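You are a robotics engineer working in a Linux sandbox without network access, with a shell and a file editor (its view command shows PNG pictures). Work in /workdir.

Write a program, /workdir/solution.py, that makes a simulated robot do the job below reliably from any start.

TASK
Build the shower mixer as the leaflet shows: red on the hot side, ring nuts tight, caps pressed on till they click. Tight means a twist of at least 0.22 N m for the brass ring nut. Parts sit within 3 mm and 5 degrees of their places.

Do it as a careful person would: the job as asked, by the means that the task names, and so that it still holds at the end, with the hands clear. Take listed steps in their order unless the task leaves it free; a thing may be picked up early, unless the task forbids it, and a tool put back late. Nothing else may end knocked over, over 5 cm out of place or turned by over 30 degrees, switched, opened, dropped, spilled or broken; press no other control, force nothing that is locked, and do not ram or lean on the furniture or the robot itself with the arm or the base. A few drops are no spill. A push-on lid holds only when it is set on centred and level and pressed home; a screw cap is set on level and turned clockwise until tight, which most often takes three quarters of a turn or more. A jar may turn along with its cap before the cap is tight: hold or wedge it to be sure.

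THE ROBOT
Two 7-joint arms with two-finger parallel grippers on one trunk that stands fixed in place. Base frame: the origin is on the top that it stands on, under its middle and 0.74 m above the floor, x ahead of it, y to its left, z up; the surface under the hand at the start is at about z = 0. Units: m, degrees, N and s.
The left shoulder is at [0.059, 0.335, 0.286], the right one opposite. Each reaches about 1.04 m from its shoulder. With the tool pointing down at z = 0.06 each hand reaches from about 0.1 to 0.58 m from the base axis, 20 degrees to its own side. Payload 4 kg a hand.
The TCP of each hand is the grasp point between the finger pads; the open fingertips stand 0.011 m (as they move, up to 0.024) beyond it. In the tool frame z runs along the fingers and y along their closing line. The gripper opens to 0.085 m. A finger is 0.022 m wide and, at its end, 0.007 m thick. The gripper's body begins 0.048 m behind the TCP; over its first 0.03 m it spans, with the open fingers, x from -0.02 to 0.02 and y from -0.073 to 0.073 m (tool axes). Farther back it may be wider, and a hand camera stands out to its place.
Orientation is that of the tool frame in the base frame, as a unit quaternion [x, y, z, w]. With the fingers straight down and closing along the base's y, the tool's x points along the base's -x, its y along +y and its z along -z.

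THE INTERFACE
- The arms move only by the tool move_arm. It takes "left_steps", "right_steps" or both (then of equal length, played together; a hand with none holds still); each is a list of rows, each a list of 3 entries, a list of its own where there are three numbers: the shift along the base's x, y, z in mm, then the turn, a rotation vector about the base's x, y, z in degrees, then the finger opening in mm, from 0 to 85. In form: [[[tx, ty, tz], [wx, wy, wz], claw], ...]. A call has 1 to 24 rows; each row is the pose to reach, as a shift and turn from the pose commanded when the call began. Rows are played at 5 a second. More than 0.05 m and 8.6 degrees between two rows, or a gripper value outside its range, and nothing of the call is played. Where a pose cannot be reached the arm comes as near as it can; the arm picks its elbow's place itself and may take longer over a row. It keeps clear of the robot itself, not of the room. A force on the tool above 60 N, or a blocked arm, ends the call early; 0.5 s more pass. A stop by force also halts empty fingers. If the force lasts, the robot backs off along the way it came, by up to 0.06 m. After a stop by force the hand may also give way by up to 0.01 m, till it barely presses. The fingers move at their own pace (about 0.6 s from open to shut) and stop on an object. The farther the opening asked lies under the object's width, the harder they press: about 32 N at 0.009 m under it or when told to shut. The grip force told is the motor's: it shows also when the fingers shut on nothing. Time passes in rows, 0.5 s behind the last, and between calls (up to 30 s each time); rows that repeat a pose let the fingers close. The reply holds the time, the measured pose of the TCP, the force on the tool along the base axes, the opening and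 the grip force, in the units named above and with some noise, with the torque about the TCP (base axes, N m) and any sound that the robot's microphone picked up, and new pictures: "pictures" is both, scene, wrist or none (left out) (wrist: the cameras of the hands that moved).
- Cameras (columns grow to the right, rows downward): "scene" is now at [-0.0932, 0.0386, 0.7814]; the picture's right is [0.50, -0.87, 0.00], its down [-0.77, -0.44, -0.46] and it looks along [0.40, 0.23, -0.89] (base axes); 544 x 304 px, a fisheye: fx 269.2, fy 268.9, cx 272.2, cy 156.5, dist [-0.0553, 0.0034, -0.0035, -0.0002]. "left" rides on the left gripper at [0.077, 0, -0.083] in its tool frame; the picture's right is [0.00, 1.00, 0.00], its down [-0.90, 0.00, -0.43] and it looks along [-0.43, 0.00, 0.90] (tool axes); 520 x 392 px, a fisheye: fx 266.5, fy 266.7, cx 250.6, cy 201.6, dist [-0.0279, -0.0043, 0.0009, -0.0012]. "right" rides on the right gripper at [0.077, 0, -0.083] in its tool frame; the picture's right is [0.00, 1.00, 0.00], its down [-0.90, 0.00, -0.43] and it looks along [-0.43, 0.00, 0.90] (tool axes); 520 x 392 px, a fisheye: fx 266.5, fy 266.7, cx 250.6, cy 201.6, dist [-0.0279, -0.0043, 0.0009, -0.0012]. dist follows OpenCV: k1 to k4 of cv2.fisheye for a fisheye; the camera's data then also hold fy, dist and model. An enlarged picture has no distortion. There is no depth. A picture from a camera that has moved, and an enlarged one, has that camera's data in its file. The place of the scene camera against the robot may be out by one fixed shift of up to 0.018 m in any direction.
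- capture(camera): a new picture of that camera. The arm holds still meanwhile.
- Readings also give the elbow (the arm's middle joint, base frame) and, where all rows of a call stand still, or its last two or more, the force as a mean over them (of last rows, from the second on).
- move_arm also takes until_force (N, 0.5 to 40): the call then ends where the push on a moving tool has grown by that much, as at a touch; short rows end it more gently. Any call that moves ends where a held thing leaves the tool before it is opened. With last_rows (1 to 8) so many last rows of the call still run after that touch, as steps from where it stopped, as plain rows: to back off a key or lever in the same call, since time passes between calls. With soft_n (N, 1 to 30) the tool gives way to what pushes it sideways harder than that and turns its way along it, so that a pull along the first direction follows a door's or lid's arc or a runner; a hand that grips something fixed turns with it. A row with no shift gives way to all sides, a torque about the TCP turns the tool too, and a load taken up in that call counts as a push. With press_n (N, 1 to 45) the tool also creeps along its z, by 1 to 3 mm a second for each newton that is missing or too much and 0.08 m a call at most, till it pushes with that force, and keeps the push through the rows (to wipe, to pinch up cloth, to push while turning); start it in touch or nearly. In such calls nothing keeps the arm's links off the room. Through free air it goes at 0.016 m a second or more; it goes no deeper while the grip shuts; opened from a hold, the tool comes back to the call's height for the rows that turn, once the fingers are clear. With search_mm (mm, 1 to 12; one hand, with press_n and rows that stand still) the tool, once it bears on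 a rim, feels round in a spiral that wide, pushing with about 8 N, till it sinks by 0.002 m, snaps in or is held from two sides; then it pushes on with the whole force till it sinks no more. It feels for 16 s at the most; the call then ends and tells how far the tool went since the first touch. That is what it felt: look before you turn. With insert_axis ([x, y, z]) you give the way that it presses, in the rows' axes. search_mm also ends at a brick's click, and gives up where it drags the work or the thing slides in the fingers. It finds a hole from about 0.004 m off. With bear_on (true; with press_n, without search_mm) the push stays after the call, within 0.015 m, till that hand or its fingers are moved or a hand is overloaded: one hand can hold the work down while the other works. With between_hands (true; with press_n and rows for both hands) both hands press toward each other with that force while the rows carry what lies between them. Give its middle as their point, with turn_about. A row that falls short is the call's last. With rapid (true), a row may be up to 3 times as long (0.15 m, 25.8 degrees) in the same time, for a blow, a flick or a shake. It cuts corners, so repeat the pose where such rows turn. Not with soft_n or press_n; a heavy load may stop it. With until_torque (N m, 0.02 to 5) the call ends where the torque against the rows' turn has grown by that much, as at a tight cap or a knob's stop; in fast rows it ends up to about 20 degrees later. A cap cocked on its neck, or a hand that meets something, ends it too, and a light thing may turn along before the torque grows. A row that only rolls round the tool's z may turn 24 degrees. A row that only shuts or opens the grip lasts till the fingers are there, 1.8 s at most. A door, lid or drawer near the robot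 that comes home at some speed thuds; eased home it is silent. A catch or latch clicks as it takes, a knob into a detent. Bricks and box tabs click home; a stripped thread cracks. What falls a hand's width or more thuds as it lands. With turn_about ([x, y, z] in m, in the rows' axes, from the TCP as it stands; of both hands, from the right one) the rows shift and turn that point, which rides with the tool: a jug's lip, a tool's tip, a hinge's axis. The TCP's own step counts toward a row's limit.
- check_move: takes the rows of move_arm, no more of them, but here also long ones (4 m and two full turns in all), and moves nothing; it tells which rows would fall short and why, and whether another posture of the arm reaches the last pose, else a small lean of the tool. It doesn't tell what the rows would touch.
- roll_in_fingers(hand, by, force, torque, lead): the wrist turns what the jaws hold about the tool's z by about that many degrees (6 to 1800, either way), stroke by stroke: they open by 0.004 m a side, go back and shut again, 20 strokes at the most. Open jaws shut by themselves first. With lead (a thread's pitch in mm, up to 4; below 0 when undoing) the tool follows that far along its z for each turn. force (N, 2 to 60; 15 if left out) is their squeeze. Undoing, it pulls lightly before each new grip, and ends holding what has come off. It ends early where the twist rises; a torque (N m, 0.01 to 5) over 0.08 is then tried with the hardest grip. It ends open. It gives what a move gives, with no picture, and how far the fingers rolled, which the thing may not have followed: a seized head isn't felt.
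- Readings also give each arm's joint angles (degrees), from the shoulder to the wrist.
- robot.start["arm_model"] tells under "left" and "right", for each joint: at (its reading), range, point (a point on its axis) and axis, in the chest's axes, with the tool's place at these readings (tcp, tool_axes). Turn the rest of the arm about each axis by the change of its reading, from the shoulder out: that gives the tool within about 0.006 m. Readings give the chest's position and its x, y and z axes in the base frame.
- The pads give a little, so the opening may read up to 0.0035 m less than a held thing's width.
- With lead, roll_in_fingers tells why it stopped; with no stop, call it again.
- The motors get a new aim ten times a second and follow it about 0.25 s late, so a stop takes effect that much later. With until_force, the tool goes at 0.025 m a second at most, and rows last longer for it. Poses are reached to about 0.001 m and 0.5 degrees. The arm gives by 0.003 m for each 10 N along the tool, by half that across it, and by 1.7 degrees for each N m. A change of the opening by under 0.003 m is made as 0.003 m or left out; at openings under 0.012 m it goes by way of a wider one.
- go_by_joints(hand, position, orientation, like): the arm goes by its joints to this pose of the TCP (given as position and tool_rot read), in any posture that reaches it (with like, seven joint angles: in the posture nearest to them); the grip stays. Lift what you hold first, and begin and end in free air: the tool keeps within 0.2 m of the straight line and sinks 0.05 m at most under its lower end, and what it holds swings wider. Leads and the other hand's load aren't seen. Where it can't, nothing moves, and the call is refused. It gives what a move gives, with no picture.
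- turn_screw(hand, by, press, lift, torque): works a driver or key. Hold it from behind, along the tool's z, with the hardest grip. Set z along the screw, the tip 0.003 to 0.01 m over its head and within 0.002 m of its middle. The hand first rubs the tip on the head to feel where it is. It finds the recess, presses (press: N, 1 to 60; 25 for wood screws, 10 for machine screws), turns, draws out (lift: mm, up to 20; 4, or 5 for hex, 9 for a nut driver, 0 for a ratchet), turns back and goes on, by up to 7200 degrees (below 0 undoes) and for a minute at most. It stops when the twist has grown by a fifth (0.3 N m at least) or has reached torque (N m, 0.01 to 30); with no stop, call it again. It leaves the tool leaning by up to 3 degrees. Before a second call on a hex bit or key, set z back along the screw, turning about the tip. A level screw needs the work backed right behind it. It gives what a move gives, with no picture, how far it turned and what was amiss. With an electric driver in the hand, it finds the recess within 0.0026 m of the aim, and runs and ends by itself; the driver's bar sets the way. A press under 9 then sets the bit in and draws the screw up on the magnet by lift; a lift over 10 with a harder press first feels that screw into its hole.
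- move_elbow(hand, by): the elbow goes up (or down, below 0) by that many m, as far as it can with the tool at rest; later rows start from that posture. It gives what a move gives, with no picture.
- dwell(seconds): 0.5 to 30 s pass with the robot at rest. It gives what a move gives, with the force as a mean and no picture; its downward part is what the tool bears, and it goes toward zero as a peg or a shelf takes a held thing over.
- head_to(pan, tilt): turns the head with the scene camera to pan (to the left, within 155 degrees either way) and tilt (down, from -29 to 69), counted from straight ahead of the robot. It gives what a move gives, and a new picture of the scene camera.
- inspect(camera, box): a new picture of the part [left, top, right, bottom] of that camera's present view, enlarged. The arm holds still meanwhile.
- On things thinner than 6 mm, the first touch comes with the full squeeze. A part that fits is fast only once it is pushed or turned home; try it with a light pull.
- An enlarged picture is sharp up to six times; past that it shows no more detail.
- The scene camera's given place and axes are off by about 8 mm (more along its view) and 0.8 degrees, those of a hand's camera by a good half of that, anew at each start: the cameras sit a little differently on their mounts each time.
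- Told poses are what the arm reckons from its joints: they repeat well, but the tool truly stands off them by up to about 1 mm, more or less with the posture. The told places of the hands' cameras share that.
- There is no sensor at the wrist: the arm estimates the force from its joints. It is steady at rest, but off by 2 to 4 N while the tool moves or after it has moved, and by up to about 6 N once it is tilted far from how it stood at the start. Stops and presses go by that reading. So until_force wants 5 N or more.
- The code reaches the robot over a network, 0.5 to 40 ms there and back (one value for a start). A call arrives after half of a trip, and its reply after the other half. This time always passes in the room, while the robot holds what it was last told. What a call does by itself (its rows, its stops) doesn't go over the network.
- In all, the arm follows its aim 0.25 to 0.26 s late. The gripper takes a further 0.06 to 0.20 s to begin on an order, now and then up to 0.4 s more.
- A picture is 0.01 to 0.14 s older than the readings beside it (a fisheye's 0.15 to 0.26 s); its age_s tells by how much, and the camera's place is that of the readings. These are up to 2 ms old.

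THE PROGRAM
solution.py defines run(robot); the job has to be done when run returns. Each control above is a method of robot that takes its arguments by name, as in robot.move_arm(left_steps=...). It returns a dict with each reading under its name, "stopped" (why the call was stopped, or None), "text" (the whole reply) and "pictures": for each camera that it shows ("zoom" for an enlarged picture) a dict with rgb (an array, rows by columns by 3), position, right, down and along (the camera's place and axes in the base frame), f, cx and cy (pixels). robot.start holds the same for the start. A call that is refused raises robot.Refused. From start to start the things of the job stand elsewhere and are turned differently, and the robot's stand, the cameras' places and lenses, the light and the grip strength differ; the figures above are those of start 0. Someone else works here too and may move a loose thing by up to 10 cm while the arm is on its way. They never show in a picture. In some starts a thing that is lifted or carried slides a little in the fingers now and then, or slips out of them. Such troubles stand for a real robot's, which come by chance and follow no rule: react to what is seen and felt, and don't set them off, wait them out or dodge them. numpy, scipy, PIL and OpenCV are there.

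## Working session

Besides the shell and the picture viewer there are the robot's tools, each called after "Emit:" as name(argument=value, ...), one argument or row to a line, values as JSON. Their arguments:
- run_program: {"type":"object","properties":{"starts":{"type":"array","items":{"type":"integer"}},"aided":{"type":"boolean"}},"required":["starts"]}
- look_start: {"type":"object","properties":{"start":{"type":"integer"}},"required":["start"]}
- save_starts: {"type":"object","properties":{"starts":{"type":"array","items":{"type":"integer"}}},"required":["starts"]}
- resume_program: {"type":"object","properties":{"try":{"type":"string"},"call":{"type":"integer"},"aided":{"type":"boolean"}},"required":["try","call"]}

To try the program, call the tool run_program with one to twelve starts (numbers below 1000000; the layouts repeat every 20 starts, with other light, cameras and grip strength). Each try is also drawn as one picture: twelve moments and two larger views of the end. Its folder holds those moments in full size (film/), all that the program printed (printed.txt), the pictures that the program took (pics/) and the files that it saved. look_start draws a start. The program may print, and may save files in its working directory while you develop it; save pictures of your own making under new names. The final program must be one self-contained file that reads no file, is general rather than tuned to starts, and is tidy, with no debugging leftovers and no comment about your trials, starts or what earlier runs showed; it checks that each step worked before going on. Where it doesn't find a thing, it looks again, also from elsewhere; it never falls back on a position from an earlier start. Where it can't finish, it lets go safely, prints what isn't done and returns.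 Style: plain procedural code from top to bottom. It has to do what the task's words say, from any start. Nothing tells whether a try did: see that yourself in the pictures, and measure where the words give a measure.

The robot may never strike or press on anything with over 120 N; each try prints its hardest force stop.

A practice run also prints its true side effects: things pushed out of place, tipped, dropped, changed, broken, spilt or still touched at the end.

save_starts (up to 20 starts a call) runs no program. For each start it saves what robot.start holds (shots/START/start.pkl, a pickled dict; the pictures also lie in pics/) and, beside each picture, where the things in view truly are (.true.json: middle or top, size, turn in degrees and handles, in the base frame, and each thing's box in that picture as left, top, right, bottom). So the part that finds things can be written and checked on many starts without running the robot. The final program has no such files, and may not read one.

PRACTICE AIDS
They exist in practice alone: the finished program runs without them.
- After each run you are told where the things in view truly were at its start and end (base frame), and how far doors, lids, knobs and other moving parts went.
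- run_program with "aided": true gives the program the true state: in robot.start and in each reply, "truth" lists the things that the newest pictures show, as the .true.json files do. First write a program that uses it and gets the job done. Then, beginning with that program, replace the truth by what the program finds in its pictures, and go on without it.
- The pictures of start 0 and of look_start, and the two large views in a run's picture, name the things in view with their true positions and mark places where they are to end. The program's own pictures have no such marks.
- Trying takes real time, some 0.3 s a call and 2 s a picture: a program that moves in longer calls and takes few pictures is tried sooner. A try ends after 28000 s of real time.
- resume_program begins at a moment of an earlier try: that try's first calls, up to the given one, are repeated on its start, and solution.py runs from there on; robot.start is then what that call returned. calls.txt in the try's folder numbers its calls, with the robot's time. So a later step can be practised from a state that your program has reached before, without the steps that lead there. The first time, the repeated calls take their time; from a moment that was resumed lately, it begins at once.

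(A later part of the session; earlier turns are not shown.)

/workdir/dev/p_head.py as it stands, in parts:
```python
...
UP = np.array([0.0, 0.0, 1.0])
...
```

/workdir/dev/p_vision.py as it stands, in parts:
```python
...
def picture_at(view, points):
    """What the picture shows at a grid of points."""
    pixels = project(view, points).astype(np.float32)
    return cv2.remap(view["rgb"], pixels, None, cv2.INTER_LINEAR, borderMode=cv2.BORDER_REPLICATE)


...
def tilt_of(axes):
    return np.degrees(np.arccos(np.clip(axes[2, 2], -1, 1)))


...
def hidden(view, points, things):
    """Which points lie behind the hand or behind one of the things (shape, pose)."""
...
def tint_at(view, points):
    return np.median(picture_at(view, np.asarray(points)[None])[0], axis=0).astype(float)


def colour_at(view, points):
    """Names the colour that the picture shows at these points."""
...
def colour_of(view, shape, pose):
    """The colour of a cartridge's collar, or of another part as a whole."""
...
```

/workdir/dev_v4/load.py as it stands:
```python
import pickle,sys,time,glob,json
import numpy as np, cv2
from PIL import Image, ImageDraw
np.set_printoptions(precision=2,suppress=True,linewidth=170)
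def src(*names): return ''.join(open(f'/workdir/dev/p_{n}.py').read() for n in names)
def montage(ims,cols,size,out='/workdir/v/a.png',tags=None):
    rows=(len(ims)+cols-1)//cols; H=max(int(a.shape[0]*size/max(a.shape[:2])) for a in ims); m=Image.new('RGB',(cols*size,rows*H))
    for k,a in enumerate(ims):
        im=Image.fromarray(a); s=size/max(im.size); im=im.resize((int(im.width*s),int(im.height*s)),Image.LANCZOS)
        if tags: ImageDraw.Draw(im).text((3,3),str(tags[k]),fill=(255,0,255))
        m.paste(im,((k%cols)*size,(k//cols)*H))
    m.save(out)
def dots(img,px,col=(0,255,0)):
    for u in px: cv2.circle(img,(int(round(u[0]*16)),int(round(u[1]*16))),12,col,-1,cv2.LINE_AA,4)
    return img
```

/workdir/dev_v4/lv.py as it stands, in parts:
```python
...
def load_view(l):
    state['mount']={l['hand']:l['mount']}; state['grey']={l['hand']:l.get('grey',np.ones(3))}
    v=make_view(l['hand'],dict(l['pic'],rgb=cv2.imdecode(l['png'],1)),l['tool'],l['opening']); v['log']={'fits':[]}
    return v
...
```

```bash
cd /workdir; cat dev/p_vision.py
```

```text
# ---------------------------------------------------------------- pictures

def camera_of(picture, mount):
    """The picture's camera, corrected by how the camera really sits on its mount."""
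    axes = Rotation.from_matrix(np.array([picture["right"], picture["down"], picture["along"]], float).T).as_matrix()
    return {"origin": np.array(picture["position"]) + axes @ mount[:3],
            "axes": axes @ Rotation.from_rotvec(mount[3:]).as_matrix(),
            "focal": np.array([picture["f"], picture.get("fy", picture["f"])]),
            "middle": np.array([picture["cx"], picture["cy"]]), "dist": picture.get("dist")}


def project(camera, points):
    """The pixels at which the camera sees these points."""
    local = (points - camera["origin"]) @ camera["axes"]
    if camera["dist"] is None:
        scale = 1 / np.maximum(local[..., 2], 1e-3)
    else:
        radius = np.hypot(local[..., 0], local[..., 1]) + 1e-12
        angle = np.arctan2(radius, local[..., 2])
        scale = angle * np.polyval(np.r_[camera["dist"][::-1], 1], angle ** 2) / radius
    return camera["middle"] + camera["focal"] * local[..., :2] * scale[..., None]


def edge_map(rgb, faintest=1.6):
    """Thin edges, as the cosine and sine of twice the direction of their normal."""
    image = cv2.GaussianBlur(rgb.astype(np.float32), (0, 0), 1.0)
    gx, gy = cv2.Sobel(image, -1, 1, 0) / 8, cv2.Sobel(image, -1, 0, 1) / 8
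    a, b = (gx * gx - gy * gy).mean(2), (2 * gx * gy).mean(2)
    power, angle = np.hypot(a, b), 0.5 * np.arctan2(b, a)
    rows, columns = np.indices(power.shape, dtype=np.float32)
    ahead, behind = (cv2.remap(power, columns + s * np.cos(angle), rows + s * np.sin(angle), cv2.INTER_LINEAR,
                               borderMode=cv2.BORDER_REPLICATE) for s in (1, -1))
    weight = ((power >= ahead) & (power > behind)) / (power + faintest ** 2)
    return np.dstack([weight * a, weight * b]).astype(np.float32)


def make_view(hand, picture, tool, opening):
    """A picture with its camera, its edges and how the hand stood."""
    return dict(camera_of(picture, state["mount"][hand]), picture=picture, rgb=picture["rgb"],
                edges=edge_map(picture["rgb"]), blurred={}, hand=hand, tool=tool, opening=opening)


def take_view(hand, point, radius):
    """An enlarged picture of what lies within radius of the point, taken once the arm has come to rest."""
    call("dwell", seconds=0.5)
    position, axes = tool_pose(hand)
    start = state["start"]["pictures"][hand]
    start_axes = Rotation.from_quat(state["start"][f"{hand}_tool_rot"]).as_matrix()
    wide = camera_of(start, state["mount"][hand])
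    wide["origin"] = position + axes @ start_axes.T @ (wide["origin"] - state["start"][f"{hand}_position"])
    wide["axes"] = axes @ start_axes.T @ wide["axes"]
    half = max(np.arctan(radius / np.linalg.norm(point - wide["origin"])) * start["f"], 36)
    size = np.array(start["rgb"].shape[1::-1])
    middle = np.clip(project(wide, point), 10, size - 10)
    box = np.r_[np.maximum(middle - half, 0), np.minimum(middle + half, size)]
    picture = call("inspect", camera=hand, box=[int(v) for v in box])["pictures"]["zoom"]
    return make_view(hand, picture, (position, axes), float(reading(hand, "width")))


def picture_at(view, points):
    """What the picture shows at a grid of points."""
    pixels = project(view, points).astype(np.float32)
    return cv2.remap(view["rgb"], pixels, None, cv2.INTER_LINEAR, borderMode=cv2.BORDER_REPLICATE)


def pixel_size(view, point):
    return np.linalg.norm(point - view["origin"]) / view["focal"][0]


def blurred(view, blur):
    if blur not in view["blurred"]:
        view["blurred"][blur] = cv2.GaussianBlur(view["edges"], (0, 0), blur) * blur * 2.5
    return view["blurred"][blur]


def doubled(normals):
    """Directions in the form that an edge map holds them."""
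    across, down = normals[..., 0], normals[..., 1]
    return np.stack([across ** 2 - down ** 2, 2 * across * down], -1)


def agreement(view, pixels, normals, blur):
    """How well the picture's edges agree (-1 to 1) with edges of these normals at these pixels."""
    grid = pixels.reshape(-1, pixels.shape[-2], 2).astype(np.float32)
    found = cv2.remap(blurred(view, blur), grid, None, cv2.INTER_LINEAR).reshape(pixels.shape)
    return np.clip(np.einsum("...k,...k", found, doubled(normals)), -1, 1)


# ---------------------------------------------------------------- models of the parts

def height_of(shape):
    return 0.008 if shape == "plate" else max(height for _, height in SECTIONS[shape][0]) / 1000


def radius_of(shape):
    """How far a part reaches from its middle."""
    if shape == "plate":
        return 0.115
    return max(max(radius for radius, _ in SECTIONS[shape][0]) / 1000, height_of(shape) / 2)


def middle_of(shape, pose):
    return pose[0] + height_of(shape) / 2 * pose[1][:, 2]


def tilt_of(axes):
    return np.degrees(np.arccos(np.clip(axes[2, 2], -1, 1)))


def upended(shape, pose):
    """The pose of a part in the same place with its ends exchanged."""
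    return pose[0] + height_of(shape) * pose[1][:, 2], pose[1] * [-1, 1, -1]


def solids_of(shape):
    """The turned sections that make up a shape, with their offsets."""
    if shape in ROWS:
        return [(ROWS[shape], np.array([k * SPACING, 0, 0])) for k in (-1, 0, 1)]
    return [(shape, np.zeros(3))] if shape in SECTIONS else []


def surface(shape):
    """Points on the outside of a thing, in its own axes."""
    if shape in RECTANGLES:
        length, width, height = RECTANGLES[shape]
        x, y = np.meshgrid(np.linspace(-1, 1, 57), np.linspace(-1, 1, 57))
        edge = np.maximum(np.abs(x), np.abs(y)) == 1
        points = [np.c_[x[edge] * length / 2, y[edge] * width / 2, np.full(edge.sum(), z)] for z in {0, height}]
        if shape == "small tray":
            points += [surface("holder") + [x, -0.07, -0.007] for x in (-0.06, 0, 0.06)]
        if shape == "large tray":
            points.append([[x, y, 0] for x in (-0.042, -0.035, 0.035, 0.042) for y in np.linspace(-0.108, -0.032, 20)])
        return np.concatenate(points)
    if shape == "body":
        pipe = [[x, y, -0.012] for x in np.arange(-0.11, 0.111, 0.005) for y in (-0.012, 0.012)]
        stub = [[x, y, -0.014] for y in np.arange(-0.045, 0.046, 0.005) for x in (-0.008, 0.008)]
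        sockets = [surface(name) + offset for name, offset in solids_of(shape)]
        foot = [surface("foot plate") * [1, share, 1] - SOCKET_TOP * UP for share in (1, 0.86)]
        return np.concatenate([pipe, stub] + foot + sockets)
    corners = np.array(SECTIONS[shape][0]) / 1000
    rings = [first + share * (last - first) for first, last in zip(corners, corners[1:])
             for share in np.linspace(0, 1, int(np.linalg.norm(last - first) / 0.012) + 2)]
    angle = np.linspace(0, 2 * np.pi, 16, endpoint=False)
    circle = np.c_[np.cos(angle), np.sin(angle), 0 * angle]
    return np.concatenate([radius * circle + height * UP for radius, height in rings])


def lowest_of(shape, pose):
    return (pose[0] + surface(shape) @ pose[1].T)[:, 2].min()


def section_mask(name):
    """The inside of a section on a grid of 0.1 mm, heights counted from -30 mm."""
    masks = state.setdefault("masks", {})
    if name not in masks:
        corners = np.array(SECTIONS[name][0] + SECTIONS[name][1])
        mask = cv2.fillPoly(np.zeros((1200, 300), np.uint8), [np.round((corners + [0, 30]) * 10).astype(np.int32)], 1)
        masks[name] = cv2.erode(mask, np.ones((5, 5), np.uint8)).astype(bool)
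    return masks[name]


def hidden(view, points, things):
    """Which points lie behind the hand or behind one of the things (shape, pose)."""
    rays = view["origin"] - points
    rays /= np.linalg.norm(rays, axis=1, keepdims=True)
    result = np.zeros(len(points), bool)
    position, axes = view["tool"]
    starts, directions = (points - position) @ axes, rays @ axes + 1e-12
    for low, high in hand_boxes(view["opening"])[:-2]:
        first, second = (low - starts) / directions, (high - starts) / directions
        result |= np.maximum(np.minimum(first, second).max(1), 0.001) < np.maximum(first, second).min(1)
    for shape, (position, axes) in things:
        for name, offset in solids_of(shape):
            starts, directions = (points - position) @ axes - offset, rays @ axes
            across = directions[:, :2]
            nearest = np.clip(-(starts[:, :2] * across).sum(1) / ((across ** 2).sum(1) + 1e-9), 0, 0.1)
            near = ~result & (np.linalg.norm(starts[:, :2] + nearest[:, None] * across, axis=1) < 0.029)
            path = starts[near, None] + np.arange(0.0006, 0.1, 0.0008)[:, None] * directions[near, None]
            radius = np.minimum(np.hypot(path[..., 0], path[..., 1]) * 1e4, 299).astype(int)
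            result[near] = section_mask(name)[np.clip(path[..., 2] * 1e4 + 300, 0, 1199).astype(int), radius].any(1)
    return result


def outline(view, shape, pose, among=()):
    """Points on the visible edges of a shape and the edges' directions, in the shape's own axes."""
    position, axes = pose
    eye = (view["origin"] - position) @ axes
    points, tangents, lines = [], [], []
    for name, offset in solids_of(shape):
        corners = np.array(SECTIONS[name][0]) / 1000
        for radius, height in corners:
            angle = np.linspace(0, 2 * np.pi, int(24 + radius * 3500), endpoint=False)
            points.append(offset + np.c_[radius * np.cos(angle), radius * np.sin(angle), np.full(len(angle), height)])
            tangents.append(np.c_[-np.sin(angle), np.cos(angle), 0 * angle])
        toward = eye - offset
        for (radius, low), (next_radius, high) in zip(corners, corners[1:]):
            if abs(radius - next_radius) < 0.001 and high > low + 0.002 and np.hypot(*toward[:2]) > 2 * radius:
                for side in (1, -1):
                    angle = np.arctan2(toward[1], toward[0]) + side * np.arccos(radius / np.hypot(*toward[:2]))
                    outward = np.array([np.cos(angle), np.sin(angle), 0])
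                    lines.append((offset + radius * outward + low * UP, offset + next_radius * outward + high * UP,
                                  0.001 * np.linalg.norm(toward) / np.hypot(*toward[:2])))
    if shape in RECTANGLES:
        length, width, height = RECTANGLES[shape]
        corners = np.array([[x * length / 2, y * width / 2, height] for x, y in ((1, 1), (-1, 1), (-1, -1), (1, -1))])
        lines += [(corners[k - 1], corners[k], 0.003) for k in range(4)]
    for first, last, pitch in lines:
        count = int(np.linalg.norm(last - first) / pitch) + 1
        points.append(first + (np.arange(count)[:, None] + 0.5) / count * (last - first))
        tangents.append(np.tile((last - first) / np.linalg.norm(last - first), (count, 1)))
    points, tangents = np.concatenate(points), np.concatenate(tangents)
    placed = position + points @ axes.T
    pixels = project(view, placed)
    inside = ((pixels > 3) & (pixels < np.array(view["rgb"].shape[1::-1]) - 4)).all(1)
    seen = inside & ~hidden(view, placed, [(shape, pose), *among])
    return points[seen], tangents[seen]


def draw(view, pose, points, tangents):
    """Pixels and normals of an outline."""
    placed = pose[0] + points @ pose[1].T
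    pixels = project(view, placed)
    along = project(view, placed + 1e-4 * tangents @ pose[1].T) - pixels
    along /= np.linalg.norm(along, axis=-1, keepdims=True) + 1e-12
    return pixels, np.stack([-along[..., 1], along[..., 0]], -1)


def search(view, shape, pose, directions, span, among=()):
    """The best of the poses shifted by up to span along two directions, and how well it agrees."""
    points, tangents = outline(view, shape, pose, among)
    if len(points) < 20:
        return pose, 0.0
    every = len(points) // 130 + 1
    points, tangents = points[::every], tangents[::every]
    normals = draw(view, pose, points, tangents)[1]
    pixel = pixel_size(view, pose[0])
    blur = float(np.clip(round(span / pixel / 30), 1.5, 4))
    steps = np.linspace(-span, span, 2 * min(int(span / pixel / blur) + 1, 40) + 1)
    shifts = np.stack(np.meshgrid(steps, steps), -1).reshape(-1, 2) @ np.asarray(directions)
    scores = agreement(view, project(view, pose[0] + shifts[:, None] + points @ pose[1].T), normals, blur).mean(1)
    return (pose[0] + shifts[scores.argmax()], pose[1]), float(scores.max())


def refine(view, shape, pose, slack, frame=LEVEL, among=()):
    """Fits the outline to the nearest edges. Gives the pose and how well it agrees.

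    Slack is the doubt in the pose: three shifts along the frame's axes, three turns about them.
    """
    def posed(x):
        shift, turn = frame @ (x[:3] * slack[:3]), frame @ (x[3:] * slack[3:])
        return pose[0] + shift, Rotation.from_rotvec(turn, degrees=True).as_matrix() @ pose[1]

    x = np.zeros(6)
    for window in (4, 3, 2, 2, 1.5, 1.5, 1.2):
        if window in (4, 2):
            points, tangents = outline(view, shape, posed(x), among)
            if len(points) < 20:
                return pose, 0.0
        pixels, normals = draw(view, posed(x), points, tangents)
        offsets = np.arange(-2 * window, 2 * window + 0.1, 0.25)
        found = agreement(view, pixels[:, None] + offsets[:, None] * normals[:, None], normals[:, None], 0.9)
        best = (found * np.exp(-0.5 * (offsets / (2 * window)) ** 2)).argmax(1)
        near = np.maximum(found, 0) ** 2 * (np.abs(offsets - offsets[best, None]) < 1.3)
        error = (near * offsets).sum(1) / (near.sum(1) + 1e-9)
        weight = np.maximum(found[np.arange(len(best)), best], 0) ** 2 / (1 + (error / window) ** 2) ** 2
        weight *= 40 / len(points)
        slope = np.stack([((draw(view, posed(x + 0.01 * unit), points, tangents)[0] - pixels) * normals).sum(1) / 0.01
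                          for unit in np.eye(6)], 1)
        x += np.linalg.solve(slope.T @ (slope * weight[:, None]) + np.eye(6), slope.T @ (weight * error) - x)
    return posed(x), float(agreement(view, *draw(view, posed(x), points, tangents), 1.2).mean())


def best_of(fits):
    return max(fits, key=lambda fit: fit[1])


def locate(view, shape, pose, span, slack, frame=LEVEL, among=()):
    """Searches for a shape near a pose and fits it; a long thing is also tried turned a little either way."""
    turns = np.arange(-3, 4) * slack[5] if shape in ROWS else [0]
    start, _ = best_of(search(view, shape, (pose[0], turned(turn) @ pose[1]), frame.T[:2], span, among)
                       for turn in turns)
    return refine(view, shape, start, slack, frame, among)


def ring_map(view, name, height, middle, span, pitch):
    """Seen from above round middle: how well a section's level circles agree at each place, if it stands at height."""
    steps = np.arange(-span, span, pitch)
    east, north = np.meshgrid(middle[0] + steps, middle[1] + steps)
    total, length = 0, 0
    for radius, rise in np.array(RINGS[name]) / 1000:
        edges = edge_map(picture_at(view, np.dstack([east, north, np.full(east.shape, height + rise)])))
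        reach = int(radius / pitch) + 4
        y, x = np.mgrid[-reach:reach + 1, -reach:reach + 1]
        ring, angle = np.exp(-0.5 * (np.hypot(x, y) - radius / pitch) ** 2 / 0.8), 2 * np.arctan2(y, x)
        total = total + cv2.filter2D(edges[..., 0], -1, ring * np.cos(angle))
        total = total + cv2.filter2D(edges[..., 1], -1, ring * np.sin(angle))
        length += 2 * np.pi * radius / pitch
    return total / length, east, north


def peaks(scores, count, apart=7):
    """The indices of the highest peaks of a map."""
    tops = np.argwhere(scores == cv2.dilate(scores, np.ones((2 * apart + 1, 2 * apart + 1), np.uint8)))
    return [tuple(top) for top in tops[np.argsort(-scores[tops[:, 0], tops[:, 1]])[:count]]]


def turned(yaw):
    return Rotation.from_euler("z", yaw, degrees=True).as_matrix()


def yaw_of(axes):
    return np.degrees(np.arctan2(-axes[0, 1], axes[1, 1]))


def row_guesses(view, shape, height, middle, span):
    """Likely poses of a thing with three openings in a row."""
    pitch = max(pixel_size(view, middle), span / 330)
    rings, east, north = ring_map(view, ROWS[shape], height, middle, span, pitch)
    spread = cv2.dilate(rings, np.ones((5, 5), np.uint8)) + 0.2 * rings
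    yaws = np.arange(0, 180, 0.5)
    steps = SPACING / pitch * np.c_[np.cos(np.radians(yaws)), np.sin(np.radians(yaws))]
    guesses = []
    for top in peaks(rings, 12):
        ends = (np.array(top[::-1]) + [steps, -steps]).astype(np.float32)
        first, second = cv2.remap(spread, ends, None, cv2.INTER_LINEAR)
        scores = rings[top] + first + second + np.minimum(first, second)
        guesses.append((scores.max(), (np.array([east[top], north[top], height]), turned(yaws[scores.argmax()]))))
    return [pose for _, pose in sorted(guesses, key=lambda guess: -guess[0])[:3]]


def tint_at(view, points):
    return np.median(picture_at(view, np.asarray(points)[None])[0], axis=0).astype(float)


def colour_at(view, points):
    """Names the colour that the picture shows at these points."""
    red, green, blue = tint_at(view, points) / state["grey"][view["hand"]]
    if red > 1.3 * green and green - blue < 0.35 * (red - blue):
        return "red"
    if blue > 1.3 * red and blue > red + 25:
        return "blue"
    return "brass" if red > 1.5 * blue else "plain"


def colour_of(view, shape, pose):
    """The colour of a cartridge's collar, or of another part as a whole."""
    position, axes = pose
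    if shape == "plate":
        return "plain"
    if "cartridge" in shape:
        toward = (view["origin"] - position) @ axes * [1, 1, 0]
        toward /= np.linalg.norm(toward) + 1e-9
        spots = [0.008 * toward + height * UP for height in (0.03, 0.036, 0.042, 0.047)]
        spots.append(0.006 * toward + 0.0505 * UP)
    else:
        top = max(height for _, height in SECTIONS[shape][0])
        radius = max(radius for radius, height in SECTIONS[shape][0] if height == top) - 2.5
        level = top if tilt_of(axes) < 30 else top / 2
        spots = [np.array([radius * np.cos(angle), radius * np.sin(angle), level]) / 1000 for angle in range(6)]
    return colour_at(view, position + np.array(spots) @ axes.T)


def stem_shows(view, shape, pose):
    """Tells a cartridge from an empty holder."""
    points, tangents = outline(view, shape, pose)
    stem = points[:, 2] > 0.052
    return stem.sum() > 10 and agreement(view, *draw(view, pose, points[stem], tangents[stem]), 1.2).mean() > 0.3


def spot_parts(view, middle, span):
    """Everything round middle that looks like a loose part, as (score, shape, colour, pose)."""
    found = []
    pitch = max(0.8 * pixel_size(view, middle), span / 330)
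    for shape in RINGS:
        if shape in ROWS.values():
            continue
        rings, east, north = ring_map(view, shape, 0.003, middle, span, pitch)
        for top in peaks(rings, 7):
            guess = (np.array([east[top], north[top], 0.003]), LEVEL)
            if rings[top] > 0.15:
                pose, score = refine(view, shape, guess, (0.003, 0.003, 0.0015, 0, 0, 0))
                if "cartridge" not in shape or stem_shows(view, shape, pose):
                    found.append((score + 0.5 * rings[top], shape, colour_of(view, shape, pose), pose))
    for guess in row_guesses(view, "plate", 0.011, middle, span):
        pose, score = refine(view, "plate", guess, (0.003, 0.003, 0.003, 0, 0, 2))
        found.append((1.5 * score, "plate", "plain", pose))
    return found


def even_weights(normals, evenness):
    """Weights under which the directions of an outline count more nearly alike."""
    weights = np.exp(3 * doubled(normals) @ doubled(normals).T).mean(1) ** -evenness
    return weights / weights.sum()


def fit_fallen(view, shape, pose, tries):
    """Fits a part that may lie at any tilt, starting again and again from round the best pose.

    A pose counts less if the part would hang in the air or need something to lean on.
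    """
    frame = Rotation.align_vectors([pose[0] - view["origin"]], [UP])[0].as_matrix()
    chance, best = np.random.default_rng(0), (pose, 0.0)
    for attempt in range(tries):
        shake = chance.normal(size=6) * chance.uniform(0.3, 1) * (attempt > 0)
        axes = Rotation.from_rotvec(shake[3:] * min(0.003 / radius_of(shape), 0.2)).as_matrix() @ best[0][1]
        middle = middle_of(shape, best[0]) + frame @ (shake[:3] * [0.0007, 0.0007, 0.012])
        guess = (middle - height_of(shape) / 2 * axes[:, 2], axes)
        pose, score = refine(view, shape, guess, (0.004, 0.004, 0.02, 10, 10, 10), frame)
        if score:
            pixels, normals = draw(view, pose, *outline(view, shape, pose))
            afloat = np.clip(4 * (abs(lowest_of(shape, pose) - TRAY_FLOOR) - 0.006), 0, 0.07)
            askew = 0.06 * np.sin(np.radians(2 * tilt_of(pose[1]))) ** 2
            score = agreement(view, pixels, normals, 1.2) @ even_weights(normals, 0.6)
            best = best_of([best, (pose, score - afloat - askew)])
    return best


def guess_fallen(view, shape, middle, tilt):
    """The poses near middle at which an enlarged picture looks most like a part that lies at this tilt."""
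    edges = np.clip(blurred(view, 3)[::3, ::3], -1, 1)
    best, choice, guesses = np.zeros(edges.shape[:2]), np.zeros(edges.shape[:2], int), []
    count = int(radius_of(shape) / pixel_size(view, middle) * (1 if shape == "plate" else np.sin(np.radians(tilt)))) + 1
    for yaw in np.arange(count) * 360 / count:
        axes = Rotation.from_euler("ZY", [yaw, tilt], degrees=True).as_matrix()
        pose = (middle - height_of(shape) / 2 * axes[:, 2], axes)
        pixels, normals = draw(view, pose, *outline(view, shape, pose))
        for nearness in (1.0, 0.94, 0.88, 0.82) if len(pixels) > 20 else ():
            offsets = np.round((pixels - project(view, middle)) / nearness / 3).astype(int)
            reach = np.abs(offsets).max()
            stamp = np.zeros((2 * reach + 1, 2 * reach + 1, 2), np.float32)
            np.add.at(stamp, tuple(reach + offsets.T[::-1]), doubled(normals) * even_weights(normals, 0.4)[:, None])
            scores = sum(cv2.filter2D(edges[..., k], -1, stamp[..., k], borderType=cv2.BORDER_CONSTANT) for k in (0, 1))
            choice[scores > best] = len(guesses)
            guesses.append((axes, nearness))
            best = np.maximum(best, scores)
    pixels = 3 * np.indices(best.shape)[::-1].transpose(1, 2, 0)
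    near = np.linalg.norm(pixels - project(view, middle), axis=2) * pixel_size(view, middle) < radius_of(shape) + 0.012
    poses, sight_line = [], middle - view["origin"]
    for top in peaks(best * near, 3) if guesses else ():
        ray = view["axes"] @ np.r_[(pixels[top] - view["middle"]) / view["focal"], 1]
        swing = Rotation.align_vectors([ray], [sight_line])[0].as_matrix()
        axes, nearness = guesses[choice[top]]
        foot = view["origin"] + swing @ (nearness * sight_line - height_of(shape) / 2 * axes[:, 2])
        poses.append((foot, swing @ axes))
    return poses


def spot_fallen(view, shape, middle):
    """The fits of a part near middle, whichever way it lies, the best first."""
    tilts = (0, 15, 30) if shape == "plate" else range(0, 121, 20) if "cartridge" in shape else range(0, 181, 18)
    fits = [fit_fallen(view, shape, pose, 4) for tilt in tilts for pose in guess_fallen(view, shape, middle, tilt)]
    return sorted(fits, key=lambda fit: -fit[1])


def new_edges(first, view, ground):
    """How much a picture shows round each point of a grid that an earlier one from the same place did not."""
    before, now = (edge_map(picture_at(one, ground), 3) for one in (first, view))
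    kept = np.max([(np.roll(before, (i, j), (0, 1)) * now).sum(2) for i in (-1, 0, 1) for j in (-1, 0, 1)], axis=0)
    return cv2.GaussianBlur(np.maximum((now ** 2).sum(2) - 1.5 * kept, 0), (0, 0), 7)


def spot_tray(view, shape, middle, yaw):
    """The best fit of a tray's rim near middle."""
    pose, _ = best_of(search(view, shape, (np.r_[middle[:2], 0.011], turned(yaw + turn)), LEVEL[:2], 0.09)
                      for turn in range(-20, 21, 2))
    return refine(view, shape, pose, (0.003, 0.003, 0, 0, 0, 2))
```

```bash
cd /workdir; cat dev/lv.py; ls runs | tail -20; grep -n -E "sight|turn |fallen" runs/035_start0/log.txt | cut -c1-220 | head -60
```

```text
# lv.py run_dir view_indices... : montage of logged views with fits
import sys; sys.path.insert(0,'/workdir/dev')
from load import *
exec(src('head','motion','vision'))
def load_view(l):
    state['mount']={l['hand']:l['mount']}; state['grey']={l['hand']:l.get('grey',np.ones(3))}
    v=make_view(l['hand'],dict(l['pic'],rgb=cv2.imdecode(l['png'],1)),l['tool'],l['opening']); v['log']={'fits':[]}
    return v
if __name__=='__main__':
    args=[a for a in sys.argv[1:] if not a.startswith('-')]; raw='-r' in sys.argv
    ims=[];tags=[]
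    for a in args:
        if not a.replace(':','').isdigit(): V=pickle.load(open(f'/workdir/runs/{a}/log.pkl','rb'))['views']; d=a; continue
        for k in (range(*map(int,a.split(':'))) if ':' in a else [int(a)]):
            if k>=len(V): break
            l=V[k]; v=load_view(l); im=v['rgb'].copy()
            for (shape,pose,sc),col in zip([] if raw else l['fits'],[(0,255,0),(255,0,255),(0,255,255),(255,128,0)]*9):
                px=draw(v,pose,*outline(v,shape,pose,[(s,p) for s,p,_ in l['fits'] if p is not pose]+l['built']))[0]
                dots(im,px[::2],col)
            ims.append(im); tags.append(f"{d} {k} "+' '.join(f"{sc:.2f}" for _,_,sc in l['fits']))
    n=len(ims); cols=1 if n==1 else 2 if n in(2,4) else 3 if n<=6 else 4
    montage(ims,cols,520 if n<=4 else 450 if n<=6 else 350,tags=tags)
032_start42
032_start43
032_start44
032_start46
032_start47
032_start48
032_start53
032_start55
032_start59
032_start91
033_start0
033_start1
033_start11
033_start13
033_start2
033_start6
034_start13
035_start0
035_start2
035_start6
76:# sight long cartridge [348.1 420.4 3.988] [-0.5614 -1.479 -0.01243] 0 0.7694
79:# sight long cartridge [348.3 420.4 4.286] [0.2054 -0.01808 0.2981] 0 0.7518
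138:# fallen ([220.7 67.36 21.82], 77.38, 0.5236) ([220.7 67.36 21.82], 77.38, 0.5236) ([220.7 67.35 21.84], 77.47, 0.5235)
142:# fallen ([220.4 67.35 20.81], 77.05, 0.5433) ([220.3 67.35 20.53], 77.13, 0.5427) ([220.4 67.37 20.82], 77.31, 0.5432)
150:# turn long cartridge [0.2221 0.1065 0.01179] 77.05 ((30.03, left, 50, -92.62, 50, 2), (34.25, left, -30, 87.38, -30, 2), (34.28, left, 40, -92.62, 40, 2))
153:# sight long cartridge [222.4 105.6 11.29] [0.2312 -0.9056 -0.503] 77.03 0.6928
156:# sight long cartridge [222 105.2 11.23] [-0.3957 -0.4455 -0.05312] 76.57 0.7039
157:# turn long cartridge [0.2224 0.1056 0.01129] 77.03 ((37.56, right, 50, -85.37, 50, 2), (40.04, right, 40, -92.87, 40, 2), (42.9, right, -40, 87.13, -30, 2))
163:# sight long cartridge [221.8 106.4 10.83] [-0.5823 0.7693 -0.4549] 76.96 0.6706
166:# sight long cartridge [221.9 106.1 11.09] [0.1274 -0.2547 0.2546] 76.44 0.7146
167:# turn long cartridge [0.2218 0.1064 0.01083] 76.96 ((77.36, left, 50, -71.96, 50, 2), (80.01, left, 40, -71.96, 40, 2), (83.19, left, 60, -71.96, 50, 2))
173:# sight long cartridge [222.3 105.5 11.06] [0.5319 -0.9412 0.232] 77 0.6859
176:# sight long cartridge [221.7 104.9 11.14] [-0.5902 -0.5418 0.0728] 76.46 0.7119
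177:# turn long cartridge [0.2223 0.1055 0.01106] 77 ((90.12, right, 50, 258.3, 50, 2), (91.32, right, 40, -94.16, 40, 2), (92.99, right, -40, 78.34, -30, 2))
183:# sight long cartridge [221.7 106.4 10.85] [-0.5683 0.9107 -0.2163] 77.02 0.6657
186:# sight long cartridge [221.9 106.1 11.34] [0.1474 -0.3117 0.4935] 76.44 0.6817
187:# turn long cartridge [0.2217 0.1064 0.01085] 77.02 ((111, right, 50, -57.85, 50, 2), (118.2, right, 60, -65.35, 50, 2), (125.2, left, 50, -57.85, 50, 2))
192:# sight long cartridge [222 106.6 10.76] [0.2142 0.2291 -0.09042] 77.11 0.6689
195:# sight long cartridge [221.8 105.7 11.38] [-0.1105 -0.8996 0.6193] 76.29 0.6967
196:# turn long cartridge [0.222 0.1066 0.01076] 77.11 ((123.2, left, 50, -57.99, 50, 2), (129.2, left, 40, -65.49, 40, 2), (131.6, left, 60, -65.49, 50, 2))
202:# sight long cartridge [222 105 10.83] [0.0924 -1.603 0.07786] 76.84 0.6468
205:# sight long cartridge [221.6 105.1 11.35] [-0.4123 0.1385 0.5141] 76.45 0.7104
206:# turn long cartridge [0.222 0.105 0.01083] 76.84 ((147.4, left, 50, 257, 50, 2), (151, left, 40, 257, 40, 2), (152.2, left, -30, 76.99, -30, 2))
210:# sight long cartridge [222.6 105.9 11.13] [0.5439 0.9057 0.2929] 77.29 0.6708
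213:# sight long cartridge [222.2 105.2 11.21] [-0.4164 -0.741 0.08663] 76.4 0.6983
214:# turn long cartridge [0.2226 0.1059 0.01113] 77.29 ((163.2, right, 50, -65.4, 50, 2), (167.8, right, 40, -87.9, 40, 2), (168.8, right, 60, -65.4, 50, 2))
220:# sight long cartridge [222 106.4 10.8] [-0.5894 0.4641 -0.3248] 77.03 0.6609
223:# sight long cartridge [221.6 106 11.3] [-0.3522 -0.3268 0.4981] 76.5 0.7081
251:# fallen ([220.9 67.3 22.17], 77.4, 0.5259) ([220.9 67.31 22.08], 77.31, 0.5256) ([221 67.31 22.2], 77.58, 0.5249)
255:# fallen ([220.6 67.29 21.54], 77.13, 0.5459) ([220.7 67.28 21.84], 77.04, 0.5453) ([220.7 67.28 21.85], 77.04, 0.5454)
265:# turn long cartridge [0.2224 0.1065 0.01257] 77.13 ((160, right, 50, 245.3, 50, 2), (161.4, right, 40, 245.3, 40, 2), (163.5, right, -40, 65.3, -30, 2))
270:# sight long cartridge [221.8 106.4 10.7] [-0.528 -0.1289 -1.875] 76.92 0.6676
273:# sight long cartridge [221.8 106.2 11.23] [-0.07343 -0.2142 0.5303] 76.49 0.6803
274:# turn long cartridge [0.2218 0.1064 0.0107] 76.92 ((178.4, left, 50, 243.9, 50, 2), (183.3, left, 60, 243.9, 50, 2), (184.2, left, 40, 243.9, 40, 2))
280:# sight long cartridge [222.6 106.2 11] [0.8081 -0.1935 0.2987] 77.22 0.6486
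283:# sight long cartridge [222.4 105.5 11.45] [-0.2034 -0.6762 0.453] 76.68 0.6991
303:# sight long cartridge [175 163.8 0.0124] [-0.4518 -0.594 0.0124] 0 0.7264
306:# sight long cartridge [175 163.6 0.2102] [0.05516 -0.1786 0.1978] 0 0.7289
346:# sight short cartridge [402.5 429 0.1403] [-0.2785 -0.7855 0.1403] 0 0.6132
349:# sight short cartridge [402.3 429.2 0.5315] [-0.1857 0.2125 0.3912] 0 0.5967
408:# fallen ([219.6 70.77 20.33], 78, 0.5076) ([219.6 70.81 20.3], 78.93, 0.5071) ([219.6 70.77 20.34], 78.01, 0.5075) ([219.6 70.77 20.34], 77.99, 0.5071)
412:# fallen ([367.9 416.8 98.61], 12.87, 0.3154) ([363.9 416 83.8], 13.05, 0.314)
418:# fallen ([219.4 70.46 20.24], 77.55, 0.541) ([219.4 70.48 20.3], 77.76, 0.5439) ([219.4 70.46 20.21], 77.57, 0.5409)
422:# fallen ([219.2 70.54 20.39], 77.79, 0.5611) ([219.2 70.55 20.51], 77.88, 0.5607) ([219.3 66.34 23.94], 86.27, 0.2767)
424:# turn short cartridge [0.2234 0.1028 0.01336] 77.79 ((30.19, left, 50, -90.57, 50, 2), (34.91, left, -30, 89.43, -30, 2), (35.3, left, 40, -90.57, 40, 2))
427:# sight short cartridge [223.7 101.7 11.5] [0.3159 -1.038 -1.861] 77.8 0.6877
430:# sight short cartridge [223.1 101.8 11.41] [-0.5543 0.06965 -0.08742] 77.42 0.7622
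448:# sight short cartridge [173.4 120.5 -0.02547] [-0.792 -1.125 -0.02547] 0 0.7629
451:# sight short cartridge [173.7 120.4 0.3896] [0.2564 -0.1488 0.4151] 0 0.7371
```

```bash
cd /workdir; grep -n -E "^(20[3-9]|21[0-3]) " runs/035_start6/log.txt | cut -c1-420; cat dev/e20.py
```

```text
231:204 view 47
233:205 move r t506.1 p[211.6 66.3 83.5] hd-98.6 ln-23.3 rl-26.6 F[0.4 0.9 1.3] T[-0.14 0.06 0.16] w25.6 g0.0 j[41 37 -5 119 -57 39 -87] e0.62  
234:207 view 48
236:208 move r t510.7 p[211.9 66.9 34.9] hd-98.7 ln-22.7 rl-27.0 F[0.7 0.0 1.2] T[0.17 0.08 0.18] w25.6 g0.1 j[39 44 -7 118 -62 34 -80] e0.59 {'until_force': 7} 
237:209 move r t512.2 p[211.7 67.0 35.4] hd-98.5 ln-23.0 rl-27.2 F[-0.5 -1.0 3.6] T[0.02 -0.06 0.03] w15.8 g10.5 j[39 44 -8 119 -63 34 -79] e0.59  >> stopped in row 3 (right hand): the held thing left the tool
238:210 move r t514.1 p[212.0 66.8 190.6] hd-98.2 ln-22.9 rl-27.1 F[0.6 0.4 0.4] T[-0.03 0.0 0.02] w15.8 g43.3 j[44 24 0 113 -45 54 -106] e0.67  
241:211 go_b r t517.9 p[128.1 -102.3 216.9] hd-49.2 ln-0.2 rl0.2 F[-0.7 1.3 0.5] T[-0.17 0.13 -0.15] w15.8 g43.1 j[65 -3 -8 128 -1 55 -121] e0.71  
242:212 go_b r t520.8 p[180.9 85.7 190.3] hd-15.0 ln50.0 rl0.2 F[-1.1 0.4 -0.3] T[-0.31 0.04 -0.2] w15.8 g43.3 j[104 39 2 96 43 78 -140] e0.61  
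243:213 move r t522.3 p[180.4 85.9 76.3] hd-15.0 ln49.9 rl0.1 F[-1.8 -0.1 0.5] T[-0.19 0.06 -0.08] w15.8 g42.9 j[100 52 -4 98 50 70 -153] e0.55  

# parts are toppled on the bench instead of dropped (test harness)
STEPS = (0, 1); LAST = 2
_offer = offer; DROPPED = set()
def offer(hand, shape, socket, grip, heading, lean):
    step = len(state['built'])
    if step in STEPS and step not in DROPPED:
        DROPPED.add(step)
        assert set_down(hand, shape, grip, lean + 48) or set_down(hand, shape, grip, lean - 40)
        w = state['opening'][hand]; set_opening(hand, 0.04); rise(hand); set_opening(hand, w); note('DROP', shape)
    return _offer(hand, shape, socket, grip, heading, lean)
def build():
    for _, shape, colour, socket in LEAFLET[len(state["built"]):LAST]:
        checkpoint(f"s{len(state['built'])}")
        install(shape, colour, socket)
_find_fallen = find_fallen
def find_fallen(shape, colour, places):
    part = _find_fallen(shape, colour, places)
    T = call('capture', camera=working_hand()).get('truth') or []
    T += call('capture', camera='scene').get('truth') or []
    key = {'long cartridge': colour + ' mixer', 'short cartridge': 'white mixer', 'index cap': colour + ' index'}.get(shape, shape.split()[0])
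    T = {str(t['centre']): t for t in T if key in t['name']}.values()
    line_ = ['FOUND', shape, part and (middle_of(shape, part['pose']) * 1000).round(1), part and round(tilt_of(part['pose'][1])), 'TRUE', [(np.array(t['centre']) * 1000, t.get('tilt')) for t in T]]
    note(*line_)
    return part
```

```bash
cd /workdir; sed -n 150,158p runs/035_start0/log.txt | cut -c1-260; cat > dev/t21.py <<'EOF'
import sys; sys.path.insert(0,'/workdir/dev')
from lv import *
for run in sys.argv[1:]:
    V=pickle.load(open(f'/workdir/runs/{run}/log.pkl','rb'))['views']
    for k,l in enumerate(V):
        for shape,pose,sc in l['fits']:
            if 'cartridge' in shape and tilt_of(pose[1])>30 and sc>0.45:
                v=load_view(l)
                position,axes=pose
                toward = (v["origin"] - position) @ axes * [1, 1, 0]; toward/=np.linalg.norm(toward)
                spots = [0.008 * toward + height * UP for height in (0.03, 0.036, 0.042, 0.047)]
                spots.append(0.006 * toward + 0.0505 * UP)
                P=position+np.array(spots)@axes.T
                print(run,k,shape,round(sc,2),colour_of(v,shape,pose),picture_at(v,P[None])[0].tolist(), hidden(v,P,[]).astype(int))
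EOF
python3 dev/t21.py 035_start0 | head -30
```

```text
# turn long cartridge [0.2221 0.1065 0.01179] 77.05 ((30.03, left, 50, -92.62, 50, 2), (34.25, left, -30, 87.38, -30, 2), (34.28, left, 40, -92.62, 40, 2))
134 go_b l t340.1 p[221.9 86.0 189.8] hd-93.0 ln-27.1 rl-0.6 F[1.5 0.1 2.6] T[-0.18 0.21 0.15] w84.8 g0.0 j[66 25 -3 105 12 75 19] e0.67  
136 view 35
# sight long cartridge [222.4 105.6 11.29] [0.2312 -0.9056 -0.503] 77.03 0.6928
137 move l t343.2 p[221.6 85.5 78.6] hd-93.6 ln-27.2 rl-2.3 F[1.4 -0.4 2.3] T[-0.02 0.14 0.04] w34.3 g0.0 j[66 37 -1 111 12 58 17] e0.62  
139 view 36
# sight long cartridge [222 105.2 11.23] [-0.3957 -0.4455 -0.05312] 76.57 0.7039
# turn long cartridge [0.2224 0.1056 0.01129] 77.03 ((37.56, right, 50, -85.37, 50, 2), (40.04, right, 40, -92.87, 40, 2), (42.9, right, -40, 87.13, -30, 2))
140 move l t349.6 p[221.0 85.1 189.9] hd-93.6 ln-26.8 rl-2.3 F[0.5 -0.4 2.3] T[-0.08 0.08 -0.09] w34.3 g0.1 j[65 25 -3 105 11 76 20] e0.67  
035_start0 29 long cartridge 0.52 red [[255, 107, 99], [253, 107, 98], [255, 111, 101], [255, 111, 104], [214, 103, 61]] [0 0 0 0 0]
035_start0 31 long cartridge 0.54 red [[254, 110, 102], [255, 113, 105], [255, 110, 100], [255, 111, 103], [186, 76, 43]] [0 0 0 0 0]
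035_start0 35 long cartridge 0.69 red [[255, 141, 129], [255, 137, 124], [252, 130, 119], [255, 129, 118], [157, 45, 31]] [0 0 0 0 0]
035_start0 36 long cartridge 0.7 plain [[255, 238, 224], [255, 243, 230], [255, 236, 224], [255, 237, 222], [137, 36, 24]] [0 0 0 0 0]
035_start0 37 long cartridge 0.67 red [[231, 124, 117], [233, 121, 116], [235, 116, 112], [234, 114, 108], [124, 34, 24]] [0 0 0 0 0]
035_start0 38 long cartridge 0.71 plain [[255, 236, 232], [255, 235, 231], [255, 234, 232], [255, 235, 232], [114, 33, 22]] [0 0 0 0 0]
035_start0 39 long cartridge 0.69 red [[255, 136, 124], [255, 131, 121], [255, 127, 117], [253, 119, 111], [149, 40, 27]] [0 0 0 0 0]
035_start0 40 long cartridge 0.71 plain [[255, 255, 244], [255, 254, 245], [255, 255, 245], [255, 250, 234], [142, 40, 27]] [0 0 0 0 0]
035_start0 41 long cartridge 0.67 red [[234, 124, 118], [234, 121, 114], [240, 121, 116], [235, 113, 108], [127, 34, 25]] [0 0 0 0 0]
035_start0 42 long cartridge 0.68 plain [[244, 208, 204], [245, 210, 206], [243, 206, 203], [242, 203, 199], [110, 29, 20]] [0 0 0 0 0]
035_start0 43 long cartridge 0.67 red [[223, 125, 119], [225, 120, 115], [224, 116, 112], [225, 112, 107], [118, 28, 20]] [0 0 0 0 0]
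035_start0 44 long cartridge 0.7 plain [[249, 225, 221], [250, 228, 226], [248, 225, 222], [248, 223, 220], [120, 33, 24]] [0 0 0 0 0]
035_start0 45 long cartridge 0.65 red [[255, 142, 131], [255, 140, 128], [255, 131, 120], [255, 124, 113], [150, 42, 29]] [0 0 0 0 0]
035_start0 46 long cartridge 0.71 plain [[255, 242, 226], [255, 242, 229], [255, 243, 228], [255, 237, 221], [135, 37, 26]] [0 0 0 0 0]
035_start0 47 long cartridge 0.67 red [[255, 131, 121], [255, 129, 118], [255, 127, 116], [255, 121, 110], [148, 40, 29]] [0 0 0 0 0]
035_start0 48 long cartridge 0.7 plain [[255, 203, 188], [254, 207, 192], [255, 203, 187], [255, 196, 182], [141, 38, 27]] [0 0 0 0 0]
035_start0 49 long cartridge 0.66 red [[241, 134, 127], [243, 130, 127], [243, 128, 120], [244, 123, 118], [128, 36, 24]] [0 0 0 0 0]
035_start0 50 long cartridge 0.71 plain [[253, 227, 224], [254, 229, 227], [251, 228, 226], [248, 224, 222], [117, 31, 23]] [0 0 0 0 0]
035_start0 58 long cartridge 0.53 red [[255, 109, 101], [255, 113, 104], [255, 112, 106], [255, 112, 105], [220, 113, 64]] [0 0 0 0 0]
035_start0 60 long cartridge 0.55 red [[255, 111, 101], [254, 107, 99], [255, 109, 100], [255, 108, 100], [191, 77, 45]] [0 0 0 0 0]
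035_start0 65 long cartridge 0.67 red [[240, 126, 122], [237, 119, 114], [239, 118, 112], [233, 111, 105], [126, 33, 22]] [0 0 0 0 0]
035_start0 66 long cartridge 0.68 plain [[255, 209, 205], [255, 210, 205], [255, 205, 200], [254, 203, 197], [117, 31, 21]] [0 0 0 0 0]
035_start0 67 long cartridge 0.65 red [[255, 142, 130], [255, 140, 127], [255, 134, 123], [255, 129, 119], [156, 42, 31]] [0 0 0 0 0]
035_start0 68 long cartridge 0.7 red [[255, 199, 185], [254, 199, 184], [255, 195, 179], [255, 190, 176], [146, 41, 30]] [0 0 0 0 0]
035_start0 92 short cartridge 0.51 plain [[255, 255, 255], [254, 255, 255], [255, 255, 255], [253, 254, 254], [255, 255, 221]] [0 0 0 0 0]
035_start0 97 short cartridge 0.54 plain [[254, 254, 254], [255, 255, 255], [255, 255, 255], [254, 254, 254], [211, 201, 178]] [0 0 0 0 0]
035_start0 99 short cartridge 0.56 plain [[255, 255, 255], [255, 255, 255], [253, 255, 255], [255, 255, 255], [185, 174, 154]] [0 0 0 0 0]
035_start0 100 short cartridge 0.69 plain [[254, 255, 255], [255, 255, 255], [255, 255, 255], [255, 255, 255], [162, 158, 151]] [0 0 0 0 0]
035_start0 101 short cartridge 0.76 plain [[253, 252, 252], [255, 255, 255], [254, 253, 254], [255, 255, 255], [150, 147, 140]] [0 0 0 0 0]
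```

```bash
cd /workdir; cat > dev/t22.py <<'EOF'
import sys, glob, os; sys.path.insert(0,'/workdir/dev')
from lv import *
def colour_new(view, shape, pose):
    position, axes = pose
    eye = (view["origin"] - position) @ axes
    spots = [[radius * np.cos(angle), radius * np.sin(angle), height]
             for angle in np.arctan2(eye[1], eye[0]) + np.radians([-50, -30, 0, 30, 50])
             for radius, height in ((8, 30), (8, 36), (8, 42), (8, 47), (6, 50.5))]
    P = position + np.array(spots) / 1000 @ axes.T
    return colour_at(view, P), tint_at(view, P)
from collections import Counter
C=Counter()
for f in sorted(glob.glob('/workdir/runs/03[1-5]_*/log.pkl')):
    run=f.split('/')[-2]
    try: D=pickle.load(open(f,'rb'))
    except Exception as e: print(run,e); continue
    for k,l in enumerate(D['views']):
        fits=[x for x in l['fits'] if 'cartridge' in x[0] and x[2]>0.45]
        if not fits or 'png' not in l or l['built'] and len(l['built'])>2: continue
        v=load_view(l)
        for shape,pose,sc in fits:
            a=colour_of(v,shape,pose); b,t=colour_new(v,shape,pose)
            C[(shape,a,b,tilt_of(pose[1])>30)]+=1
            if a!=b: print(run,k,shape,round(sc,2),round(tilt_of(pose[1])),(pose[0]*1000).round(),a,b,t)
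print(C)
EOF
python3 dev/t22.py | tail -50; cat dev/t5.py | head -50
```

```text
031_start2 51 long cartridge 0.69 0 [310.  45.  74.] blue plain [20. 24. 30.]
035_start0 36 long cartridge 0.7 77 [222. 105.  11.] plain red [228.  73.  61.]
035_start0 38 long cartridge 0.71 76 [222. 106.  11.] plain red [198.  67.  58.]
035_start0 40 long cartridge 0.71 76 [222. 105.  11.] plain red [246.  78.  66.]
035_start0 42 long cartridge 0.68 76 [222. 106.  11.] plain red [194.  59.  53.]
035_start0 44 long cartridge 0.7 76 [222. 106.  11.] plain red [207.  69.  58.]
035_start0 46 long cartridge 0.71 76 [222. 105.  11.] plain red [228.  74.  61.]
035_start0 48 long cartridge 0.7 76 [222. 105.  11.] plain red [224.  72.  58.]
035_start0 50 long cartridge 0.71 77 [222. 106.  11.] plain red [214.  69.  60.]
035_start0 66 long cartridge 0.68 76 [222. 106.  11.] plain red [202.  65.  58.]
035_start6 34 long cartridge 0.63 86 [200. 107.  12.] plain red [222.  72.  64.]
035_start6 40 long cartridge 0.65 85 [201. 107.  12.] plain red [191.  59.  52.]
035_start6 46 long cartridge 0.63 86 [202. 107.  12.] plain red [246.  76.  67.]
Counter({('long cartridge', 'red', 'red', np.True_): 100, ('long cartridge', 'red', 'red', np.False_): 91, ('short cartridge', 'plain', 'plain', np.False_): 82, ('long cartridge', 'blue', 'blue', np.False_): 63, ('short cartridge', 'plain', 'plain', np.True_): 48, ('long cartridge', 'blue', 'blue', np.True_): 24, ('long cartridge', 'plain', 'red', np.True_): 12, ('long cartridge', 'blue', 'plain', np.False_): 1})
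# offline: plans and routes for all layouts from the truth
import sys; sys.path.insert(0,'dev')
from load import *
exec(src('head','motion','vision','bench','task'))
def note(*a): pass
def truth(k):
    T={}
    for f in glob.glob(f'shots/{k}/**/*.true.json',recursive=True):
        for t in json.load(open(f))['things']: T[(t['name'],*t['centre'][:2])]=t
    return list(T.values())
def kind(n):
    for key,sh,col in (('red mixer','long cartridge','red'),('blue mixer','long cartridge','blue'),('white mixer','short cartridge','plain'),('nut','nut','brass'),('plate','plate','plain'),('sleeve','sleeve','plain'),('handle','handle','plain'),('red index','index cap','red'),('blue index','index cap','blue'),('diverter','diverter cap','plain')):
        if key in n: return sh,col
class Fake:
    Refused=KeyError
    def __init__(s):
        s.start={}; s.t=0; s.via=0; s.worst=0
        for h,p in (('left',[.43,.55,.29]),('right',[.37,.04,.28])): s.put(h,np.array(p),attitude(180))
    def put(s,h,p,a,q=None):
        s.start.update({f'{h}_position':p,f'{h}_tool_rot':Rotation.from_matrix(a).as_quat(),f'{h}_joint angles':posture(h,p,a,0) if q is None else q,'text':'','stopped':None}); return s.start
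    def go_by_joints(s,hand,position,orientation,like):
        q0=s.start[f'{hand}_joint angles']; s.t+=0.6+np.abs(q0-like).max()/20
        assert np.linalg.norm(pose_of(hand,like)[0]-position)<1e-6,(hand,position,like)
        assert np.abs(pose_of(hand,like)[1]-Rotation.from_quat(orientation).as_matrix()).max()<1e-6
        s.ends=np.minimum(getattr(s,'ends',1),clearance(hand,np.array(like))[0])
        s.via+=np.allclose(like[1:6],DRAWN_IN)
        for q in np.linspace(q0,like,30):
            c=clearance(hand,q)-np.minimum(clearance(hand,q0),clearance(hand,np.array(like))); s.low=np.minimum(getattr(s,'low',c),c)
        return s.put(hand,np.array(position),Rotation.from_quat(orientation).as_matrix(),np.array(like))
def rise(h,height=CRUISE):
    p,a=tool_pose(h)
    if p[2]<height-0.003: R.put(h,np.r_[p[:2],height],a)
if __name__=='__main__':
  for k in map(int,sys.argv[1:]):
    T=truth(k); R=Fake(); begin(R); t0=time.time()
    B=(0.26,0.17) if k==11 else (0.31,0.22) if k in (0,6,8,15,19) else (0.31,0.12)
    state['body']=(np.r_[B,SOCKET_TOP],turned(90))
    for t in T:
        if kind(t['name']):
            sh,col=kind(t['name']); state['loose'].append(dict(shape=sh,colour=col,pose=(np.r_[t['centre'][:2],t['foot_top_z'][0]],turned(t['yaw']))))
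    state['trays']={'small tray':(np.r_[B[0]-0.03,B[1]+0.26,0.011],turned(90)),'large tray':(np.r_[B[0]-0.03,B[1]-0.295,0.011],turned(90))}
    out=[]
    for name,sh,col,sock in LEAFLET:
        seat=(socket_at(sock,HANDLING[sh][3]),state['body'][1])
        P=[(plan_grip(p,seat),p) for p in state['loose'] if (p['shape'],p['colour'])==(sh,col)]
        if not P: out.append(sh[:4]+'?'); state['built'].append((sh,seat)); continue
        (c,h,ln,h1,h2),p=min(P,key=lambda x:x[0][0]); forget(p)
        if np.isfinite(c):
            for foot,hd in ((p['pose'][0],h1),(seat[0],h2)):
                q,a,_=grip_pose(sh,(foot,LEVEL),hd,ln); assert travel(h,np.r_[q[:2],CRUISE],a)
```

```bash
cd /workdir; ls runs/035_start6; grep -n -B2 -A2 "^ *209" runs/035_start6/calls.txt | cut -c1-300; grep -rh "stops so far" runs/0*/printed.txt | sort | uniq -c | sort -rn | head -5; grep -rh "left the tool" runs/0*/printed.txt | head -3 | cut -c1-400
```

```text
calls.txt
film
film.png
log.pkl
log.txt
pics
printed.txt
solution.py
207-207 507.2 s inspect
208-208 510.7 s move_arm
209:209 512.2 s move_arm
210-210 514.1 s move_arm
211-211 517.9 s go_by_joints
```

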